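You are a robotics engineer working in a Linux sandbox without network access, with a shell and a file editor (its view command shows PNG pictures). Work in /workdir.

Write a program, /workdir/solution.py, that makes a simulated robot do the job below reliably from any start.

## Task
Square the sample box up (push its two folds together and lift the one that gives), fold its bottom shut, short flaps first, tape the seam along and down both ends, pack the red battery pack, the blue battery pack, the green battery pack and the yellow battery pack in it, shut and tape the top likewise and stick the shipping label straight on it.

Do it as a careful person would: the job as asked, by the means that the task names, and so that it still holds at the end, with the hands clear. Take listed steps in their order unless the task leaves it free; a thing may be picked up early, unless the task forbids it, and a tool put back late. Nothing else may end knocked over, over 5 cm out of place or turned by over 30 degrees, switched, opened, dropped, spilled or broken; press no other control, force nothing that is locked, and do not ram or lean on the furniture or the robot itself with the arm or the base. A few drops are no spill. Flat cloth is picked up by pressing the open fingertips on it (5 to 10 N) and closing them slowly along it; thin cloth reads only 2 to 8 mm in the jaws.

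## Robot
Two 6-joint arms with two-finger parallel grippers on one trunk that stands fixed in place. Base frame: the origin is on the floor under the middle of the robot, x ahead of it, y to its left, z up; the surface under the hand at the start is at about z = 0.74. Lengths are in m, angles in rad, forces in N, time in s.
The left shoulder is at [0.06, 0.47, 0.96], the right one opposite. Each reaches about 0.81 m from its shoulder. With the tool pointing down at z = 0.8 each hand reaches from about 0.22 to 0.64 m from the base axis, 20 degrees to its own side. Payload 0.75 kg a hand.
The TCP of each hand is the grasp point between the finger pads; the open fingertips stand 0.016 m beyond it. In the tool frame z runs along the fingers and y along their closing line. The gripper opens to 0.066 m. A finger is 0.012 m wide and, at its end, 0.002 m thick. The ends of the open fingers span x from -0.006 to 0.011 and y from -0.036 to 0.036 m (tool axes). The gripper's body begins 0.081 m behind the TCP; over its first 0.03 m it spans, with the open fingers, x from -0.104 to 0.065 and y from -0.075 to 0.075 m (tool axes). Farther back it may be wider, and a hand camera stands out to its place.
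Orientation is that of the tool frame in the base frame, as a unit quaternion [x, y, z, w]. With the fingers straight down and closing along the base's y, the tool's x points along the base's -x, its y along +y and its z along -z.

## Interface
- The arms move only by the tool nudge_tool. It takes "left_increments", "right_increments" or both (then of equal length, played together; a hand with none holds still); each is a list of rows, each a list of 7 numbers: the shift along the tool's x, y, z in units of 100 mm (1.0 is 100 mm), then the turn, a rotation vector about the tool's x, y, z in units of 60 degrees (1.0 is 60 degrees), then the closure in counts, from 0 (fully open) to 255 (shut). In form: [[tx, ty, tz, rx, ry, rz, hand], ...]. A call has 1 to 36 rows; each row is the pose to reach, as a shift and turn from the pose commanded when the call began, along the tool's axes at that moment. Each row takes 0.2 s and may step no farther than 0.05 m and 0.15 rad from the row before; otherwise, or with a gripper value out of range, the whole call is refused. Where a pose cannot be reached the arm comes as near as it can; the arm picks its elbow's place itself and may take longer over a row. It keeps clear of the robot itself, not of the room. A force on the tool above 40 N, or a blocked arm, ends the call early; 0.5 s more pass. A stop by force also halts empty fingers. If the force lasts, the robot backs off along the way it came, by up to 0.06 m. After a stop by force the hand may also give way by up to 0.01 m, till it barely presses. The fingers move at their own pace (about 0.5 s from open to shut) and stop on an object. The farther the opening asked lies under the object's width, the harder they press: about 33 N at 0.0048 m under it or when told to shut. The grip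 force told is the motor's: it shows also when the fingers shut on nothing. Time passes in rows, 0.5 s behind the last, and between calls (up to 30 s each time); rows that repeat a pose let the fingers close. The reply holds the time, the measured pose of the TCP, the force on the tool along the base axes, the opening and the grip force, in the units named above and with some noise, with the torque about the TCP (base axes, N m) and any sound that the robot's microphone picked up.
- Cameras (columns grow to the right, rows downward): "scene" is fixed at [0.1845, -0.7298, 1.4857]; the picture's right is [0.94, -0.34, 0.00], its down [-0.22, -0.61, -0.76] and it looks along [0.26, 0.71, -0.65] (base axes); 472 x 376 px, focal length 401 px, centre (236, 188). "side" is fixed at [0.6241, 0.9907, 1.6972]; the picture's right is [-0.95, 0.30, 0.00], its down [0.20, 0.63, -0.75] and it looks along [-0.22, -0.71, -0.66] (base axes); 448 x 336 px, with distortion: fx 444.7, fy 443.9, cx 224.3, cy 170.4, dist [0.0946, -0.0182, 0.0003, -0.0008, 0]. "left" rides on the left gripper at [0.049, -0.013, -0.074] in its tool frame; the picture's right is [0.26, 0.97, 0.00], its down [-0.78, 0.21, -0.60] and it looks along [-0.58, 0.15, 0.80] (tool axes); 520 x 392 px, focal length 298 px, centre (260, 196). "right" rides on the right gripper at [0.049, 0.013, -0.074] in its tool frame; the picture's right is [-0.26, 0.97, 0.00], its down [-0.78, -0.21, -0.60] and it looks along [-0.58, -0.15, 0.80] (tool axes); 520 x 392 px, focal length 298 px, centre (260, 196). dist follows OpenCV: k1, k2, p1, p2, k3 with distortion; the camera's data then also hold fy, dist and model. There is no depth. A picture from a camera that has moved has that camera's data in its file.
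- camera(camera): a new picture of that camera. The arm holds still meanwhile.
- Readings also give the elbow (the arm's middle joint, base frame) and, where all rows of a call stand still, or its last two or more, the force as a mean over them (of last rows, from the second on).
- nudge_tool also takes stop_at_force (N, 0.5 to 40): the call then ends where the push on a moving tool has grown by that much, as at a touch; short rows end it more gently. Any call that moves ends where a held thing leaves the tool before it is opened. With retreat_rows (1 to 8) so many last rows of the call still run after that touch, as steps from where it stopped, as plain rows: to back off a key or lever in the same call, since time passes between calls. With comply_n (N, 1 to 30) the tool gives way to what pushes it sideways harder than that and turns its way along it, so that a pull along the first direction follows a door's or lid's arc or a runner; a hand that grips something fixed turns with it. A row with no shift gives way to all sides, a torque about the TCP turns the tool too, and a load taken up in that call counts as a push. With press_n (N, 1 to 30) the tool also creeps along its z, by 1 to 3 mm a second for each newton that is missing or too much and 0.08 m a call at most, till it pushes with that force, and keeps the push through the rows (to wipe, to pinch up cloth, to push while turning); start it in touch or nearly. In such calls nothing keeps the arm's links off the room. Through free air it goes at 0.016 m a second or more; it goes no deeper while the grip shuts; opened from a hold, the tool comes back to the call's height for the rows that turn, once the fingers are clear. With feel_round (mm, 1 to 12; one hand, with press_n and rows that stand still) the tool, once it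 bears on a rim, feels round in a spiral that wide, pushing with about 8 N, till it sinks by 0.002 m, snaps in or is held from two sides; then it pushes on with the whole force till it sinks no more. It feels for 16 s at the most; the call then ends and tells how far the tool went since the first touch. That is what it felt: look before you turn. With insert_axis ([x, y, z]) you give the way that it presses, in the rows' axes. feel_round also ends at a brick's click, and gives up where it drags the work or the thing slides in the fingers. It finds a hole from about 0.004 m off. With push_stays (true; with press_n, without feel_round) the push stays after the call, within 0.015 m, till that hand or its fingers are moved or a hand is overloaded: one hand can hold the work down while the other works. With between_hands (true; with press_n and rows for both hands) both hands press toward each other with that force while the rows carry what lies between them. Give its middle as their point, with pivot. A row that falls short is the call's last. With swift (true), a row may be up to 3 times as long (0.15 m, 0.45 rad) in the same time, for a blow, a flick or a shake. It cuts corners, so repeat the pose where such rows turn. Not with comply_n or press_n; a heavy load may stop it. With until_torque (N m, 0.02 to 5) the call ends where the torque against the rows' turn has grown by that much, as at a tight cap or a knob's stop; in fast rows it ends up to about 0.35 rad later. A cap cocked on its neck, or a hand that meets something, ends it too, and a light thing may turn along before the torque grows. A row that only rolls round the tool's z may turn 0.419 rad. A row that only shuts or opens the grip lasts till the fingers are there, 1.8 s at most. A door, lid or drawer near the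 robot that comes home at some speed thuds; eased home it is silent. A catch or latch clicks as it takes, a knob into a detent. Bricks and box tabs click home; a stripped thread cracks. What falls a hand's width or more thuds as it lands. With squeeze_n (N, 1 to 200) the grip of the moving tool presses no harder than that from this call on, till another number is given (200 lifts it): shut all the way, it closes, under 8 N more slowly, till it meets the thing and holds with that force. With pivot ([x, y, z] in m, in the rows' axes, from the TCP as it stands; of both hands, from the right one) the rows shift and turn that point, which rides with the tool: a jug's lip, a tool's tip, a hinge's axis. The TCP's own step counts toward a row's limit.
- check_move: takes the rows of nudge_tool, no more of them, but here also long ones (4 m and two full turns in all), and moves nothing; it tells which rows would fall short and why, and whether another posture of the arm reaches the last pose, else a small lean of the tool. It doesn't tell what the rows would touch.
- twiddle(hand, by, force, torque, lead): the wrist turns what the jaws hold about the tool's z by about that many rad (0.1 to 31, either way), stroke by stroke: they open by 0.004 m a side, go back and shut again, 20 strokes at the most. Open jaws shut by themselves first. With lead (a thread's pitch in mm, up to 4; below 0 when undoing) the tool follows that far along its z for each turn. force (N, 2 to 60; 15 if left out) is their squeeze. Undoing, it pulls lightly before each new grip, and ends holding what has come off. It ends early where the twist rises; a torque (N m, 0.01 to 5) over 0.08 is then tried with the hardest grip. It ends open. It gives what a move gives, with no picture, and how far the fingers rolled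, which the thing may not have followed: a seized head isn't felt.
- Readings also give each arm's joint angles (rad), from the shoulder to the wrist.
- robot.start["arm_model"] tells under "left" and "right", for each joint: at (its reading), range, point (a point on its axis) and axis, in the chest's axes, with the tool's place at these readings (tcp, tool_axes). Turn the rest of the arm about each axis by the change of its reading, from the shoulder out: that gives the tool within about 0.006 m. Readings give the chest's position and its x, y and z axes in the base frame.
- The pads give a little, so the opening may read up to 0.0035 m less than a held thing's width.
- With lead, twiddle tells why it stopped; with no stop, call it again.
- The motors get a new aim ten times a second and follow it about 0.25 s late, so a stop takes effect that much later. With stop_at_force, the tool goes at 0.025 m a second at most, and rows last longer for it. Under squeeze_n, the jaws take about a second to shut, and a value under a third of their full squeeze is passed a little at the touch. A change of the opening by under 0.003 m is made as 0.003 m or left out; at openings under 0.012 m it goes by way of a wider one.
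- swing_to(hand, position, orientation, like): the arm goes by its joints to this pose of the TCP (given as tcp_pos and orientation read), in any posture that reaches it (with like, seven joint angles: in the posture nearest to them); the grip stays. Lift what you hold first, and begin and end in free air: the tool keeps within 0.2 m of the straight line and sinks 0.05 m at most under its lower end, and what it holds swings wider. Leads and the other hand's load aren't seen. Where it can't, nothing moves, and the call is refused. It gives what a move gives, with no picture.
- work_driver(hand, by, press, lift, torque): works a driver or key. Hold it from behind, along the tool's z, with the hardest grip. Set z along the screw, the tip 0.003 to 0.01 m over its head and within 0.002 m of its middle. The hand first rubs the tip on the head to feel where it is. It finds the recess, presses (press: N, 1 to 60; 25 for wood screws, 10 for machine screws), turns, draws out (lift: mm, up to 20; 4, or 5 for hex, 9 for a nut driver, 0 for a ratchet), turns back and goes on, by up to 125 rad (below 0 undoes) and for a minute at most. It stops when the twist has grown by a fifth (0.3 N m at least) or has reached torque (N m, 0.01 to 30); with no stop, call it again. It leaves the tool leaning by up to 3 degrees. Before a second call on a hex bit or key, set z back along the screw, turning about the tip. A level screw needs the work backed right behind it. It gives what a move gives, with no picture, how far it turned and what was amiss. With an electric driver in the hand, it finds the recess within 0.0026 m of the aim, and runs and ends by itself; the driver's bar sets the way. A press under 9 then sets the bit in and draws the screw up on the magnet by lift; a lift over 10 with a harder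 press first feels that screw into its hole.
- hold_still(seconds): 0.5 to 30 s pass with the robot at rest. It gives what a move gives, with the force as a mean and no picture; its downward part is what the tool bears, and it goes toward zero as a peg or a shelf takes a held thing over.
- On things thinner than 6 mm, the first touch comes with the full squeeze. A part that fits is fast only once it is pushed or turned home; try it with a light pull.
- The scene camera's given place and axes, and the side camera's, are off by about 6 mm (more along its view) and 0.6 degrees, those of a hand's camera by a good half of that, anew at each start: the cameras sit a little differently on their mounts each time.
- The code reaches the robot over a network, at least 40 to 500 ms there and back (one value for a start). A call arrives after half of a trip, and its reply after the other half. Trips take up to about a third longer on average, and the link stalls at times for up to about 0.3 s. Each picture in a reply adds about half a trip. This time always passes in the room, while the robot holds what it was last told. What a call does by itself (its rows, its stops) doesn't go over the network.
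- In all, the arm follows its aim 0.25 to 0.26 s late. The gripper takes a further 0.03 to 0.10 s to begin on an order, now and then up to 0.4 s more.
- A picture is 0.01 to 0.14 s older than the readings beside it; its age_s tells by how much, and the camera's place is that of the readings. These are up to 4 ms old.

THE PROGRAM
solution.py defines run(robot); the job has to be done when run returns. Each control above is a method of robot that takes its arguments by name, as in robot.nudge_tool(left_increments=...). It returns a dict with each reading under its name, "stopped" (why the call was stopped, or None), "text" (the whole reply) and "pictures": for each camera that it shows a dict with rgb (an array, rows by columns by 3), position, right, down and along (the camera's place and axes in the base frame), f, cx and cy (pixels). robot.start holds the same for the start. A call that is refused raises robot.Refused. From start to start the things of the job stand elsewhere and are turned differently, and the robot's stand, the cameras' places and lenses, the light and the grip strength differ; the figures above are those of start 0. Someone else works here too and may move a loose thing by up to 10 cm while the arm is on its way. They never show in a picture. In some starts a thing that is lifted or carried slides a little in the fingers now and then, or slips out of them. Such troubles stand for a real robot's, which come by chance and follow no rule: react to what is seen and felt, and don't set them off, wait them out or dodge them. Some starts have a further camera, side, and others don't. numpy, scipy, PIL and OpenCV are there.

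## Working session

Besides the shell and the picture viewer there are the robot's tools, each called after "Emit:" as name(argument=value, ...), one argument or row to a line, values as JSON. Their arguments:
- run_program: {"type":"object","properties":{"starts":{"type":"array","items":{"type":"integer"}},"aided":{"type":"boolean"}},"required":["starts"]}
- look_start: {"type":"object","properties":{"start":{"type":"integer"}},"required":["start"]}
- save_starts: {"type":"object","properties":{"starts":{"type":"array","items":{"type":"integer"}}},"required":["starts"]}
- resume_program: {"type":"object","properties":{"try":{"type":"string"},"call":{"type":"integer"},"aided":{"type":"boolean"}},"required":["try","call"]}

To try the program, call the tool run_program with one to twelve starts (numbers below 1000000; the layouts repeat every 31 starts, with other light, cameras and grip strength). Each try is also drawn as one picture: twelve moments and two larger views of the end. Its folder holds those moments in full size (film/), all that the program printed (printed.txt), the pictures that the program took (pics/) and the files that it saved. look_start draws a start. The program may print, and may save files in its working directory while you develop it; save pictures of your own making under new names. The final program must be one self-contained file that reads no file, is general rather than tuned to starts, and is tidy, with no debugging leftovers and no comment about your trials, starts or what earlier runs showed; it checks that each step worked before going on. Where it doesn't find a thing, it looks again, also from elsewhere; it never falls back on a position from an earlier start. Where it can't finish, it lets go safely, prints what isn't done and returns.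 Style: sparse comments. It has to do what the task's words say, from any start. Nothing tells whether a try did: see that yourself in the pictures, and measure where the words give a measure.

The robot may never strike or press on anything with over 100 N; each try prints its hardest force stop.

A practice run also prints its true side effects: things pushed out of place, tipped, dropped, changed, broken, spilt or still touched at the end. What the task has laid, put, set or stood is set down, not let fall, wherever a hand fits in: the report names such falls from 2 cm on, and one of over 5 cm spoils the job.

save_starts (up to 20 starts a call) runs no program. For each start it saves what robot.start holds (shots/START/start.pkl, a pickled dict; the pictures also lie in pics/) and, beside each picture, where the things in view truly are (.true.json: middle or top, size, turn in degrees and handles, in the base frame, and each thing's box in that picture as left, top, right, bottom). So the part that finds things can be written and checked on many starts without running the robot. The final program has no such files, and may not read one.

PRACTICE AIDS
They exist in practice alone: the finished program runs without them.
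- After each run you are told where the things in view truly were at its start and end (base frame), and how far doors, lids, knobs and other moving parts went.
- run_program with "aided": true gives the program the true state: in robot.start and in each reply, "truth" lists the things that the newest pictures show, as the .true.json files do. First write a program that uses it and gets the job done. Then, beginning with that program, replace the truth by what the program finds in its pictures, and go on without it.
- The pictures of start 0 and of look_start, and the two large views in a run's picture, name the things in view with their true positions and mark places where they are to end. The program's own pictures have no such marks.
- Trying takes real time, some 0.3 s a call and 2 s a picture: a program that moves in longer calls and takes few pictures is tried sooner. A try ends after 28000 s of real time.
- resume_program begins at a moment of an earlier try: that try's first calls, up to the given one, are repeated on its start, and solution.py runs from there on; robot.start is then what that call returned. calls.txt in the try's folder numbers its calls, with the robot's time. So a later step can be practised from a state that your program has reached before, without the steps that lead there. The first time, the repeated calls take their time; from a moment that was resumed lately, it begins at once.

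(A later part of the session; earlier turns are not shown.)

```bash
cd /workdir; cat p/dev.py p/x1.py; cat src/box.py src/e10.py src/tape.py src/over.py src/top.py
```

```text
# ================= dev harness
import pickle, time, traceback, copy, io
np.set_printoptions(suppress=True, linewidth=200, precision=4)
LOG = []
class Spy:
    def __init__(self, robot):
        self.r = robot; self.start = robot.start; self.Refused = robot.Refused; self.n = 0; self.truth = robot.start.get('truth'); self.rig=None; self.tag=''
    def __getattr__(self, name):
        if name.startswith('__'): raise AttributeError(name)
        def call(**k):
            r = getattr(self.r, name)(**k); self.n += 1
            if r.get('truth'): self.truth = r['truth']
            g=self.rig
            LOG.append(dict(n=self.n, call=name, args=k, tag=self.tag, reply={a:b for a,b in r.items() if a!='text'}, **({} if g is None else dict(q={h:g.q[h].copy() for h in HANDS}, goal={h:g.goal[h].copy() for h in HANDS}, width=dict(g.width)))))
            if name!='camera':
                extra=[l for l in r['text'].split('\n') if not l.startswith(('time','left','right','chest','stops so far','heard: rip'))]
                if extra: print('   [%d]'%self.n, ' | '.join(extra)[:200])
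            return r
        return call
def state(g, tag, hands=HANDS):
    print('[%d] %s' % (g.robot.n, tag), *['%s e=%s/%.1f F=%s w=%.4f' % (h[0].upper(), (g.miss(h)*1000).round(1), np.degrees(gap(g.now(h),g.aim(h))[1]), g.force(h), g.width[h]) for h in hands])
def run(robot):
    try: main(robot)
    except Exception: traceback.print_exc()
    finally: pickle.dump((robot.start,LOG), open('log.pkl', 'wb'))
SURVEY = {'left': [[-0.43, 0.46, 1.76, 1.05, 1.83, 0.33],
                   [0.18, -0.12, 2.21, 1.17, 0.63, 0.8],
                   [-0.18, 0.9, 0.92, 1.21, 1.79, 1.51],
                   [0.31, 0.81, 0.83, 1.1, 1.19, 1.62],
                   [1.19, 0.75, 0.73, -0.37, 1.66, 2.35],
                   [1.32, 0.36, 1.27, -0.22, 1.68, 1.35],
                   [0.98, -0.1, 2.42, -1.92, 0.52, -0.39],
                   [1.35, -0.42, 2.39, -1.03, 0.76, -1.27],
                   [1.3, 0.96, 0.66, -1.1, 1.85, -1.86],
                   [0.21, 0.39, 1.34, 0.43, 1.64, -1.08],
                   [0.82, 0.19, 1.59, -0.26, 1.78, -0.61]],
          'right': [[0.54, -0.13, 2.4, 1.71, 0.45, -0.16],
                    [0.04, 0.83, 0.81, 1.1, 1.87, 0.85],
                    [0.13, -0.11, 2.15, 0.74, 0.37, 2.58],
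                    [1.29, 0.08, 2.03, -0.75, 0.35, 2.57],
                    [0.34, 0.98, 0.52, 0.77, 1.58, 2.57],
                    [1.33, 0.7, 0.57, -0.18, 1.93, 1.05],
                    [1.07, -0.03, 2.41, -1.97, 0.47, -0.27],
                    [1.17, 0.98, 0.53, -0.93, 1.8, -1.09],
                    [0.99, 0.46, 1.28, -0.41, 1.92, -1.16],
                    [0.27, 0.87, 0.76, 0.77, 1.8, -0.22],
                    [-0.09, 0.01, 1.77, 0.11, 1.45, 0.69]]}

def main(robot):
    spy=Spy(robot); g=Rig(spy); spy.rig=g
    for h in HANDS: g.park(h)
    spy.camera(camera='scene')
    for h in HANDS:
        for q in SURVEY[h]:
            g.go(h,np.array(q)); spy.camera(camera=h)
        g.park(h)
    print(g.last['time'])
def boxframe(g):
    """x along the long wall from the left fold, y from the front wall to the back wall, z toward the top."""
    T={t['name'][11:]:t for t in g.robot.truth if t['name'].startswith('sample box ')}
    P=[];Q=[]
    loc={'left wall':(-.1118,0,0),'right wall':(.1118,0,0),'back wall':(0,.0768,0)}
    for k,v in loc.items():
        if k in T: P.append(v); Q.append(T[k]['centre'])
    t=thing(g.robot,'sample box')
    if t: P.append((0,-.0768,0)); Q.append(t['centre'])
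    for e,sg in (('top',1),('bottom',-1)):
        for k,v in (('left',(-.1118,0,.0418)),('right',(.1118,0,.0418)),('front',(0,-.0768,.0455)),('back',(0,.0768,.0455))):
            if k+' '+e+' flap' in T: P.append(np.array(v)*[1,1,sg]); Q.append(T[k+' '+e+' flap']['pivot'])
    P=np.array(P)*[1,1,-1]; Q=np.array(Q)
    R=Rot.align_vectors(Q-Q.mean(0),P-P.mean(0))[0].as_matrix(); p=Q.mean(0)-R@P.mean(0)
    res=np.abs(P@R.T+p-Q).max()
    print('box',p.round(4),'x',R[:,0].round(2),'bottom',R[:,2].round(2),'res %.4f n=%d'%(res,len(P)))
    return pose(p,R)
def tumble(g,B,n,half,goal,lift,alpha=40,squeeze=7):
    """n: the level direction from the box to the left hand. The box tips away from the robot."""
    u=np.cross(n,Z); d=unit(u-Z); c=B[:3,3]
    G={h:tip(c+k*n*half,-k*n*np.cos(rad(alpha))+d*np.sin(rad(alpha)),-k*np.cross(d,n),(0.003,0,0.016)) for h,k in zip(HANDS,(1,-1))}
    K=dict(zip(HANDS,(1,-1)))
    Q={h:best(g,h,[shift(G[h],K[h]*n*0.04+Z*0.1),shift(G[h],K[h]*n*0.04+Z*0.1)@FLIP]) for h in HANDS}
    g.sweep(Q,{h:0 for h in HANDS}); print(Q)
    for h in HANDS:
        R=g.aim(h)[:3,:3]; side=np.sign(R[:,0]@-n*K[h]); print(h,'camera inward' if side>0 else 'mount inward')
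        G[h]=tip(c+K[h]*n*half,R[:,2],R[:,1],(0.009 if side>0 else -0.003,0,0.016))
    g.follow({h:shift(G[h],K[h]*n*0.012) for h in HANDS}); g.settle(*HANDS,near=0.002)
    g.follow({h:[G[h],(G[h],-K[h]*n*squeeze)] for h in HANDS},step=0.005); state(g,'squeezed')
    def at(p,a): 
        M=pose(p,turn(n,a))@pose(-c)
        return {h:(M@G[h],-K[h]*n*squeeze) for h in HANDS}
    hi=np.r_[c[:2],lift]; hi2=np.r_[goal[:2],lift]
    S=[at(hi,0)]+[at(hi+(hi2-hi)*t,t*np.pi/2) for t in np.arange(1,7)/6]+[at(goal+Z*0.012,np.pi/2)]
    g.follow({h:[s[h] for s in S] for h in HANDS},step=0.012,swing=0.07); g.settle(*HANDS,tries=1); state(g,'turned'); snap(g,'side',tag='turned')
    E=at(goal,np.pi/2); g.follow(E,step=0.004); state(g,'down')
    g.follow({h:[E[h][0],shift(E[h][0],K[h]*n*0.015),shift(E[h][0],K[h]*n*0.05+Z*0.1)] for h in HANDS},step=0.012)
def level(B):
    a=B[:3,0]*[1,1,0]
    return unit(a)
def fold_short(g,B,rim,amax=150,hold=0,start=0):
    a=level(B); a=a if a[1]<0 else -a; top=np.r_[B[:2,3],rim-0.0037]
    def P(k,ang):
        r=np.interp(ang,[60,130],[0.055,0.042]); t=np.interp(ang,[95,145],[20,4])
        e=k*a; n=e*np.cos(rad(ang))+Z*np.sin(rad(ang)); p=top+e*0.1118+(Z*np.cos(rad(ang))-e*np.sin(rad(ang)))*r+n*0.003
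        return tip(p,tilt(-e,t),-a,(0.003,0,0.016)), -n*0.16/r
    K={'left':-1,'right':1}
    g.sweep({h:shift(P(K[h],start)[0],K[h]*a*0.03+Z*0.06) for h in HANDS},{h:255 for h in HANDS})
    g.follow({h:shift(P(K[h],start)[0],K[h]*a*0.01) for h in HANDS}); g.settle(*HANDS,near=0.002)
    g.follow({h:[P(K[h],x) for x in np.linspace(start+5,amax,14)] for h in HANDS},step=0.008,rest=2); state(g,'short'); print(angles(g.robot))
    if hold: g.take(g.robot.hold_still(seconds=hold)); print(angles(g.robot))
    g.follow({h:[P(K[h],125)[0],P(K[h],100)[0],up(P(K[h],90)[0],0.13)] for h in HANDS},step=0.01)
def yaw(g,h,B,rim,goal,ang):
    b=np.cross(Z,level(B)); b=b if b[0]>0 else -b
    p=np.r_[B[:2,3],rim+0.05]-b*0.0768
    T=tip(p,-Z,b); g.sweep({h:best(g,h,[up(T,0.07)])},{h:110}); g.follow({h:up(T,0.04)}); g.settle(h); g.follow({h:T},step=0.01); g.jaws(h,255); state(g,'pinch',[h])
    c=np.r_[B[:2,3],0]
    S=[pose(c+(np.r_[goal,0]-c)*t+Z*0.002,turn(Z,ang*t))@pose(-c)@T for t in np.linspace(0,1,9)]
    g.follow({h:S},step=0.008,swing=0.06); g.settle(h,tries=1); state(g,'yawed',[h]); g.jaws(h,110); g.follow({h:up(S[-1],0.08)})
def flap_point(top,b,k,ang,r):
    """b: level direction to the left flap; k=1 left, -1 right."""
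    e=k*b; n=e*np.cos(rad(ang))+Z*np.sin(rad(ang))
    return top+e*0.0768+(Z*np.cos(rad(ang))-e*np.sin(rad(ang)))*r+n*0.002,-n
def fold_long(g,B,rim):
    a=level(B); a=a if a[0]>0 else -a; b=np.cross(Z,a); top=np.r_[B[:2,3],rim]
    def P(k,ang):
        p,n=flap_point(top,b,k,ang,0.055); return tip(p,tilt(-k*b,30),b,(0.003,0,0.016)),n*4.5*min(1,ang/50+0.2)
    K={'left':1,'right':-1}
    g.sweep({h:shift(P(K[h],0)[0],K[h]*b*0.03+Z*0.06) for h in HANDS},{h:255 for h in HANDS})
    g.follow({h:shift(P(K[h],0)[0],K[h]*b*0.01) for h in HANDS}); g.settle(*HANDS,near=0.002)
    for x in (15,30,45,60):
        g.follow({h:[P(K[h],x-7),P(K[h],x)] for h in HANDS},step=0.008); state(g,'long'); print(angles(g.robot))
    return P,K
def straddle(top,a,d,z,t=40):
    b=np.cross(Z,a)
    return tip(top+a*d+Z*z,tilt(a,t),b,(-0.003,0,0.016))
def gunpose(g):
    t=thing(g.robot,'red tape gun') or dict(centre=[0.44,-0.45],yaw=6); return pose(np.r_[t['centre'][:2],TABLE],turn(Z,rad(t['yaw'])))
def gunerr(g,G):
    t=thing(g.robot,'red tape gun')
    if t is None: print('gun unseen'); return
    c=apply(inv(G),t['centre'])-[0,0,0.029]; hd=apply(inv(G),t['handles'][0])-[-0.094,-0.0175,0.029]
    print('  gun err centre',(c*1000).round(),'handle',(hd*1000).round(),'in-plane %.1f out %.1f'%(np.degrees((c-hd)[1]/0.094),np.degrees((c-hd)[2]/0.094)),'tq',g.last.get('right_wrist_torque'),'w',g.width['right'])
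ROLLER=np.array([0.1425,-0.0505,0.029])
def inhand(g,H):
    t=thing(g.robot,'red tape gun'); Ti=inv(g.now['right'])
    Q=apply(Ti,[t['centre'],t['handles'][0]]); P=apply(H,[[0,0,0.029],[-0.094,-0.0175,0.029]])
    dp,dq=P[0]-P[1],Q[0]-Q[1]; ang=np.arctan2(dq[0],dq[2])-np.arctan2(dp[0],dp[2]); R=turn(Y,wrap(ang))
    M=pose((Q.mean(0)-R@P.mean(0))*[1,0,1],R); print('  inhand turn %.1f shift'%np.degrees(wrap(ang)),((Q-P)*1000).round().tolist())
    return M@H
def gunat(top,a,d,z,psi):
    b=np.cross(Z,a); R=turn(b,rad(psi))@np.column_stack([a,Z,-b])
    return pose(top+a*d+Z*z-R@ROLLER,R)
def tapeinfo(g): print('  ',[ {k:v for k,v in t.items()} for t in g.robot.truth if 'tape' in t['name'] and 'gun' not in t['name'] and 'spare' not in t['name']])
def look(g,h,eye,at,tag,downs=None):
    eye=np.array(eye,float); d=unit(np.array(at)-eye); Ts=[]
    for r in (0,30,-30,60,-60,90,-90,180):
        right=turn(d,rad(r))@unit(np.cross(d,Z)); Ts.append(pose(eye,np.column_stack([right,np.cross(d,right),d]))@inv(g.arm[h].eye))
    g.sweep({h:best(g,h,Ts)},{h:0}); snap(g,h,tag=tag)
def gunsetup(g,run):
    H,top,a=pickle.load(open('/workdir/runs/%s_start0/tape.pkl'%run,'rb')); arm=g.arm['right']
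    arm.centre=apply(H,[0.02,0,0.025]); arm.load=4.0; arm.point=apply(H,ROLLER); return H,top,a
def takegun(g,t=28,x=-0.030,z=0.005):
    h='right'; arm=g.arm[h]; back=pose([0,0,-0.06])
    for k in range(3):
        G=gunpose(g); L=tip([x,-0.017,z],tilt(X,t),Y,(0.003,0,0.016)); T=G@L; H=inv(L)
        if k==0: g.sweep({h:best(g,h,[up(T@back,0.08)])},{h:60})
        g.follow({h:T@back}); g.settle(h); g.follow({h:T},step=0.01); g.settle(h); g.jaws(h,255); state(g,'gun',[h])
        arm.centre=apply(H,[0.02,0,0.025]); arm.load=4.0
        g.follow({h:up(T,0.05)},step=0.008,rest=3); snap(g,'right',tag='lifted'); H2=inhand(g,H)
        if gap(H,H2)[0]<0.009: break
        g.follow({h:G@inv(H2)},step=0.008); arm.load=0; g.jaws(h,60); g.follow({h:g.aim(h)@back}); snap(g,'right',tag='put')
    arm.point=apply(H2,ROLLER); return H2,T
def beside(top,a,d,z,y=0.056,t=40):
    b=np.cross(Z,a)
    return tip(top+a*d+b*y+Z*z,tilt(-b,t),-a,(0.003,0,0.016))
def tapepass(g,H,top,a,F=6,end=0.058):
    h='right'; b=np.cross(Z,a); W=0.1136; r=0.012
    P=lambda d,z,psi,fa=0,fz=0: (gunat(top,a,d,z,psi)@inv(H),a*fa+Z*fz)
    def rep(tag):
        p=apply(g.now[h]@H,ROLLER)-top; print(' ',g.robot.n,tag,(np.array([p@a,p@b,p[2]])*1000).round(1),g.force(h),g.last['right_wrist_torque'],g.width[h])
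    g.follow({h:[P(W+r,-0.04,85),P(W+r,-0.04,85,-F)]},step=0.004,rest=2); rep('press')
    g.follow({h:P(W+r,-0.008,85,-F,1)},step=0.003); rep('up')
    g.follow({h:[P(W+r,-0.004,85,-2.5)]+[P(W-0.002+(r+0.002)*np.cos(t),-0.002+(r+0.002)*np.sin(t),85,-fa,-fz) for t,fa,fz in ((0.3,2,1),(0.7,2,3),(1.1,1.5,5),(1.57,1,F))]},step=0.003); rep('over')
    g.follow({h:P(0.055,r,85,-1,-F)},step=0.005); rep('top')
    S=g.aim('left'); g.follow({'left':[up(S,0.005),shift(S,Z*0.04-a*0.02)]},step=0.01)
    g.sweep({'left':best(g,'left',[beside(top,a,-0.01,0.04,0.09),beside(top,a,-0.01,0.04,0.09)@FLIP])})
    R=g.aim('left')[:3,:3]; Lp=lambda z: tip(top+b*0.056+Z*z,R[:,2],R[:,1],(0.003,0,0.016))
    g.follow({'left':Lp(0.02)}); g.settle('left',tries=1,near=0.002); g.follow({'left':[Lp(0.002),(Lp(0.002),-12*Z)]},step=0.006); state(g,'beside',['left']); snap(g,'side',tag='beside')
    g.follow({h:P(-0.03,r,60,-1,-F)},step=0.006); rep('top')
    g.follow({h:P(-0.106,r,38,-1,-F)},step=0.006); rep('top')
    g.follow({h:[P(-W+0.002-(r+0.002)*np.cos(t),-0.002+(r+0.002)*np.sin(t),35,fa,-fz) for t,fa,fz in ((1.57,0,F),(1.1,1,5),(0.7,2,3),(0.3,2,2))]+[P(-W-r,-0.007,35,3,-1),P(-W-r,-0.009,35,F,-1)]},step=0.003); rep('over')
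    g.follow({h:P(-W-r,-end,32,F,-1)},step=0.004); rep('down'); snap(g,'side','scene',tag='down')
    return P,rep
def drag(g,h,p,d0,q,d1):
    y0=natural(d0); y1=natural(d1)
    g.sweep({h:tip(p+Z*0.07,-Z,y0)},{h:0}); g.follow({h:tip(p+Z*0.02,-Z,y0)}); g.settle(h)
    g.follow({h:[tip(p+Z*0.012,-Z,y0),(tip(p+Z*0.012,-Z,y0),-7*Z)]},step=0.005); state(g,'press',[h])
    F=-7*Z+3*unit(q-p)
    g.follow({h:[(tip(p+Z*0.012,-Z,y0),F),(tip(q+Z*0.012,-Z,y1),F)]},step=0.01); state(g,'drag',[h])
    g.follow({h:[tip(q+Z*0.012,-Z,y1),tip(q+Z*0.1,-Z,y1)]})
def main(robot):
    g=setup(robot,0); g.robot.n=98; home(g); snap(g,'side',tag='ready')
    c,s,u=boxpose(g)
    drag(g,'right',c+s*0.075,s,np.array([0.42,-0.04-0.075,0.74]),-Y)
    g.sweep({'right':tip([0.4,-0.35,0.95],-Z,Y)}); snap(g,'side',tag='dragged')
    c,s,u=boxpose(g); print(c)
    def L(d,z): return tip(c+s*(d-0.11)+Z*z,tilt(s,35),-s,(0.003,-0.001,0.016))
    def fold(th): return c+s*(0.11+0.15*np.cos(rad(th)))+Z*(0.0036+0.15*np.sin(rad(th)))
    def R(p,t=20): return tip(p,tilt(-s,t),-s,(0.003,-0.033,0.016))
    def diag(th): return unit(c-0.11*s+Z*0.0036-fold(th))
    p0=fold(2)-Z*0.0005
    g.sweep({'left':L(-0.005,0.08),'right':R(p0+s*0.01+Z*0.07)},{'left':255,'right':0})
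    g.follow({'left':L(-0.005,0.008),'right':R(p0+s*0.01+Z*0.004)},step=0.01); g.settle(*HANDS)
    g.follow({'left':[L(-0.005,0),(L(-0.005,0),-4*Z)],'right':[R(p0+s*0.006)]*2},step=0.004); g.settle('right'); state(g,'down')
    c=c-s*0.004; p0=p0-s*0.004
    g.follow({'left':[(L(-0.001,0),-4*Z),(L(-0.001,0),-4*Z+12*s)],'right':[R(p0),(R(p0),-15*s)]},step=0.004); state(g,'push'); print(angles(g.robot))
    snap(g,'left','right',tag='poke')
    for th,F in ((6,15),(12,14),(25,8)):
        g.follow({'left':(L(-0.001,0),-4*Z+(F-3)*s),'right':(R(fold(th)),F*diag(th))},step=0.004); state(g,'lift',['right']); print(angles(g.robot),brief(g.robot,'sample box'))
    if thing(g.robot,'sample box left wall')['now']<8: return
    g.follow({'left':[(L(-0.001,0),-4*Z)]*4,'right':[(R(fold(th)),4*diag(th)) for th in (40,55,70,80)]},step=0.01); state(g,'up'); snap(g,'side','scene',tag='80')
    def top(th,lift=0): return tip(fold(th)-s*0.063+Z*(0.0036+lift),tilt(-s,7),-s,(0.003,0.033,0.016))
    g.follow({'right':[(top(82),-2*s),(top(82),-s-5*Z)]},step=0.005); state(g,'top',['right']); snap(g,'right',tag='top')
    g.follow({'left':[L(-0.002,0.002),L(-0.05,0.05),L(-0.13,0.2)]}); snap(g,'side',tag='free')
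    for th,F in ((95,5),(110,3),(125,1),(140,0)):
        g.follow({'right':[(top(th-7),-F*Z-s),(top(th),-F*Z)]},step=0.01); state(g,'over',['right']); print(angles(g.robot),brief(g.robot,'sample box'))
    snap(g,'side','scene',tag='140')
    g.follow({'right':[top(125,0.002),top(110,0.005),top(100,0.015),top(100,0.08)]},step=0.008)
    g.sweep({'right':tip([0.4,-0.35,1.0],-Z,Y)}); snap(g,'side','scene',tag='rest')
def straddle(top,a,d,z,t=40,dg=40):
    b=np.cross(Z,a); e=a*np.cos(rad(dg))-b*np.sin(rad(dg))
    return tip(top+a*d+Z*z,tilt(e,t),np.cross(Z,e),(-0.003,0,0.016))
def tapepass(g,H,top,a,F=6,end=0.055):
    h='right'; b=np.cross(Z,a); W=0.1136; r=0.012
    P=lambda d,z,psi,fa=0,fz=0: (gunat(top,a,d,z,psi)@inv(H),a*fa+Z*fz)
    def rep(tag):
        p=apply(g.now[h]@H,ROLLER)-top; p=np.array([p@a,p@b,p[2]]); print(' ',g.robot.n,tag,(p*1000).round(1),g.force(h),g.last['right_wrist_torque'],g.width[h]); return p
    g.follow({h:P(W+r+0.008,-0.042,82)}); g.settle(h)
    g.follow({h:[P(W+r,-0.042,82),P(W+r,-0.042,82,-F)]},step=0.004,rest=2); rep('press'); g.steer(h,a)
    g.follow({h:P(W+r,-0.024,82,-F,1)},step=0.003); rep('up'); g.steer(h,a)
    g.follow({h:P(W+r,-0.008,82,-F,1)},step=0.003); rep('up'); g.steer(h,a)
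    g.follow({h:[P(W+r,-0.006,82),P(W+r,r+0.002,82)]},step=0.004); g.settle(h,tries=2,near=0.002); rep('free')
    g.follow({h:P(W-0.005,r+0.003,82)},step=0.004); g.settle(h,tries=2,near=0.002); rep('free')
    g.follow({h:[P(W-0.005,r,82),P(W-0.005,r,82,0,-F)]},step=0.004,rest=1); rep('over'); g.steer(h,Z)
    for d in (0.085,0.055):
        g.follow({h:P(d,r,82,-1,-F)},step=0.005); rep('top'); g.steer(h,Z)
    S=g.aim('left'); g.follow({'left':[up(S,0.005),shift(S,Z*0.04-a*0.02)]},step=0.01)
    g.sweep({'left':best(g,'left',[beside(top,a,-0.01,0.04,0.09),beside(top,a,-0.01,0.04,0.09)@FLIP])})
    R=g.aim('left')[:3,:3]; Lp=lambda z: tip(top+b*0.056+Z*z,R[:,2],R[:,1],(0.003,0,0.016))
    g.follow({'left':Lp(0.02)}); g.settle('left',tries=1,near=0.002); g.follow({'left':[Lp(0.002),(Lp(0.002),-12*Z)]},step=0.006); state(g,'beside',['left']); snap(g,'side',tag='beside')
    for d,psi in ((0.01,70),(-0.035,57),(-0.075,46),(-0.108,40)):
        g.follow({h:P(d,r,psi,-1,-F)},step=0.006); rep('top'); g.steer(h,Z)
    g.follow({h:[P(-0.110,r,40),P(-W-r-0.003,r,40),P(-W-r-0.003,-0.008,40)]},step=0.004); g.settle(h,near=0.002); rep('free')
    g.follow({h:[P(-W-r,-0.008,40),P(-W-r,-0.008,40,F)]},step=0.004,rest=1); rep('press'); g.steer(h,a)
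    for z in (-0.03,-end):
        g.follow({h:P(-W-r,z,40,F,-1)},step=0.004); rep('down'); g.steer(h,a)
    snap(g,'side','scene',tag='down')
    return P,rep
def shut_long(g,top,a,start=0):
    b=np.cross(Z,a); K={'left':1,'right':-1}
    def P(h,ang,F=None):
        p,n=flap_point(top+0.01*a,b,K[h],ang,0.055); return tip(p,tilt(-K[h]*b,30),b,(0.003,0,0.016)),n*(5*np.clip(ang/50+0.2,0,1) if F is None else F)
    g.sweep({h:best(g,h,[shift(P(h,start)[0],K[h]*b*0.03+Z*0.05)]) for h in HANDS},{h:255 for h in HANDS})
    g.follow({h:shift(P(h,start)[0],K[h]*b*0.01) for h in HANDS}); g.settle(*HANDS,near=0.002)
    g.follow({h:[P(h,x) for x in np.linspace(start,80,9)]+[P(h,90),P(h,90,12)] for h in HANDS},step=0.008,rest=1); state(g,'long'); print(angles(g.robot))
    g.follow({'left':[P('left',x)[0] for x in (85,65,45)]+[shift(P('left',45)[0],Z*0.03+b*0.02)]},step=0.012); snap(g,'side',tag='one')
    S=lambda z,y=0: straddle(top+b*y,a,-0.03,z)
    g.sweep({'left':best(g,'left',[S(0.065,0.01)])},{'left':0}); g.settle('left',near=0.002); g.arm['left'].point=np.array([-0.003,0,0.016])
    g.follow({'left':[S(0.045,0.01),(S(0.015,0.004),-6*Z)]},step=0.008); g.steer('left',Z)
    g.follow({'left':[(S(0.002),-10*Z),(S(0.002),-15*Z)]},step=0.006); state(g,'held'); snap(g,'side',tag='held')
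    g.follow({'right':[P('right',90)[0],shift(P('right',90)[0],Z*0.06-b*0.06),shift(P('right',90)[0],Z*0.08-b*0.2)]})
def tumble2(g,c,n,half,goal,lift,spin=0,squeeze=7,lean=60):
    """c: the point between the fingertips."""
    u=np.cross(n,Z); d=u*np.sin(rad(lean))-Z*np.cos(rad(lean)); K=dict(zip(HANDS,(1,-1)))
    A={'left':rad(25),'right':rad(40)}; G={h:tip(c+k*n*half,-k*n*np.cos(A[h])+d*np.sin(A[h]),np.cross(d,n),(0.003,0,0.016)) for h,k in K.items()}
    Q={}
    for h in HANDS:
        arm=g.arm[h]; c2=[]
        for q in arm.solutions(inv(arm.mount)@shift(G[h],K[h]*n*0.04+Z*0.1)):
            q=q-arm.offsets; p=q; m=[]
            for t in np.linspace(0,1,10):
                p=arm.reach(pose(np.r_[c[:2],lift],turn(n,t*np.pi/2))@pose(-c)@G[h],p); m.append(arm.margin(p))
            c2.append((min(m),q))
        Q[h]=max(c2,key=lambda e:e[0])[1]; print(h,[e[0] for e in c2])
    g.sweep(Q,{h:0 for h in HANDS}); print(Q)
    for h in HANDS:
        R=g.aim(h)[:3,:3]; side=np.sign(R[:,0]@-n*K[h]); print(h,'camera inward' if side>0 else 'mount inward')
        g.arm[h].point=np.array([0.009 if side>0 else -0.003,0,0.016]); G[h]=tip(c+K[h]*n*half,R[:,2],R[:,1],g.arm[h].point)
    g.follow({h:shift(G[h],K[h]*n*0.012) for h in HANDS}); g.settle(*HANDS,near=0.002)
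    g.follow({h:[G[h],(G[h],-K[h]*n*squeeze)] for h in HANDS},step=0.005); state(g,'squeezed')
    def at(p,a): 
        M=pose(p,turn(Z,spin*a/(np.pi/2))@turn(n,a))@pose(-c)
        return {h:(M@G[h],-K[h]*M[:3,:3]@n*squeeze) for h in HANDS}
    hi=np.r_[c[:2],lift]; hi2=np.r_[goal[:2],lift]
    S=[at(hi,0)]+[at(hi+(hi2-hi)*t,t*np.pi/2) for t in np.arange(1,7)/6]+[at(goal+Z*0.012,np.pi/2)]
    g.follow({h:[s[h] for s in S] for h in HANDS},step=0.012,swing=0.07)
    for h in HANDS: g.steer(h,n)
    state(g,'turned'); snap(g,'side',tag='turned')
    E=at(goal,np.pi/2); g.follow(E,step=0.004); state(g,'down')
    g.follow({h:[E[h][0],shift(E[h][0],K[h]*n*0.015),shift(E[h][0],K[h]*n*0.05+Z*0.1)] for h in HANDS},step=0.012)
    for h in HANDS: g.arm[h].point=0.016*Z
def spread(g,top,a,far=-75):
    b=np.cross(Z,a); K={'left':1,'right':-1}
    def P(h,ang):
        p,n=flap_point(top,b,K[h],ang,0.055); return tip(p+n*0.006,tilt(-K[h]*b,np.interp(ang,[-60,0],[35,20])),b,(0.003,0,0.016)),-n*4*np.clip(-ang/50,0,1)
    g.sweep({h:best(g,h,[shift(P(h,0)[0],-K[h]*b*0.012+Z*0.05)]) for h in HANDS},{h:255 for h in HANDS}); g.settle(*HANDS,near=0.002)
    g.follow({h:[shift(P(h,0)[0],-K[h]*b*0.012)]+[P(h,x) for x in np.linspace(0,far,9)] for h in HANDS},step=0.008,rest=1); state(g,'spread'); print(angles(g.robot))
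    g.follow({h:[P(h,far*0.7)[0],P(h,far*0.45)[0],up(P(h,far*0.3)[0],0.07)] for h in HANDS},step=0.012)
def pack(g,h,p,yaw,c,a,k):
    R=None; A=tip(np.r_[p[:2],p[2]-0.005],-Z,dirof(yaw+90)); D=tip(np.r_[c[:2],TABLE+0.0036+0.02*k+0.005],-Z,a)
    arm=g.arm[h]; opts=[]
    for fa in (np.eye(4),FLIP):
        for fb in (np.eye(4),FLIP):
            qa=arm.reach(up(A,0.1)@fa,np.array([0.5,0,1.5,0,1.5,0])); qb=arm.reach(up(D,0.1)@fb,np.array([0.5,0,1.5,0,1.5,0]))
            if (D@fb)[1,0]<0: opts.append((abs(qa[5]-qb[5])+0.3*abs(qa[5]-g.goal[h][5])+5*(min(arm.margin(qa),arm.margin(qb))<0.1),qa,A@fa,D@fb))
    _,qa,A,D=min(opts,key=lambda e:e[0]); b=np.cross(Z,a)
    g.sweep({h:qa},{h:0}); g.follow({h:up(A,0.03)}); g.settle(h); g.follow({h:A},step=0.01); g.jaws(h,255); state(g,'grip',[h]); arm.load=1.8
    g.follow({h:up(A,0.175)}); g.sweep({h:arm.reach(shift(D,b*0.07+Z*(0.935-D[2,3])),g.goal[h])})
    g.follow({h:shift(D,Z*(0.875-D[2,3]))}); g.settle(h); state(g,'over',[h]); snap(g,h,'scene',tag='over%d'%k)
    g.follow({h:up(D,0.008)},step=0.012); g.settle(h); state(g,'near',[h]); g.follow({h:up(D,-0.002)},step=0.004); state(g,'set',[h]); arm.load=0; g.jaws(h,20)
    g.follow({h:[shift(D,Z*(0.875-D[2,3])),shift(D,b*0.07+Z*(0.935-D[2,3]))]}); snap(g,h,tag='in%d'%k)
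    print([(t['centre'],t['yaw']) for t in things(g,'battery pack')])
def fold_short2(g,top,a,amax=150):
    b=np.cross(Z,a); K={'left':1,'right':-1}
    def P(h,ang):
        k=K[h]; r=np.interp(ang,[60,130],[0.055,0.042]); e=k*a; n=e*np.cos(rad(ang))+Z*np.sin(rad(ang))
        p=top+e*0.1118+(Z*np.cos(rad(ang))-e*np.sin(rad(ang)))*r+n*0.003
        if h=='left': z=-Z-b*np.tan(rad(np.interp(ang,[0,60,130],[32,24,14])))+a*np.tan(rad(np.interp(ang,[0,90,130],[8,0,-3])))
        else: z=tilt(-e,np.interp(ang,[95,145],[20,4]))
        return tip(p,z,a,(0.003,0,0.016)), -n*0.16/r
    g.sweep({h:best(g,h,[shift(P(h,0)[0],K[h]*a*0.018+Z*0.03)]) for h in HANDS},{h:255 for h in HANDS}); print(g.goal)
    g.follow({h:shift(P(h,0)[0],K[h]*a*0.014) for h in HANDS}); g.settle(*HANDS,near=0.002)
    g.follow({h:[P(h,x) for x in np.linspace(0,90,7)] for h in HANDS},step=0.008); state(g,'short'); print(angles(g.robot))
    for h in HANDS: g.steer(h,Z)
    g.follow({h:[P(h,x) for x in np.linspace(100,amax,6)] for h in HANDS},step=0.008,rest=2); state(g,'short'); snap(g,'side',tag='short')
    g.follow({h:[P(h,125)[0],P(h,100)[0],shift(P(h,90)[0],Z*0.1+K[h]*b*0.04)] for h in HANDS},step=0.01)
def fold_long2(g,top,a,start=0):
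    b=np.cross(Z,a); K={'left':1,'right':-1}
    def P(h,ang,F=None):
        p,n=flap_point(top,b,K[h],ang,0.055); return tip(p,tilt(-K[h]*b,np.interp(ang,[-45,0,60],[55,35,30])),b,(0.003,0,0.016)),n*(5*np.clip((ang-start)/60+0.1,0,1) if F is None else F)
    out=lambda h: K[h]*b*np.cos(rad(start))+Z*np.sin(rad(start))
    g.sweep({h:best(g,h,[shift(P(h,start)[0],K[h]*b*0.05+Z*0.04)]) for h in HANDS},{h:255 for h in HANDS})
    g.follow({h:[shift(P(h,start)[0],K[h]*b*0.04),shift(P(h,start)[0],out(h)*0.008)] for h in HANDS}); g.settle(*HANDS,near=0.002)
    g.follow({h:[P(h,x) for x in np.linspace(start,80,13)]+[P(h,90),P(h,90,10)] for h in HANDS},step=0.008,rest=1); state(g,'long'); print(angles(g.robot))
    g.follow({h:[P(h,x)[0] for x in (85,65,45)]+[shift(P(h,45)[0],Z*0.06+K[h]*b*0.1)] for h in HANDS},step=0.012)
```

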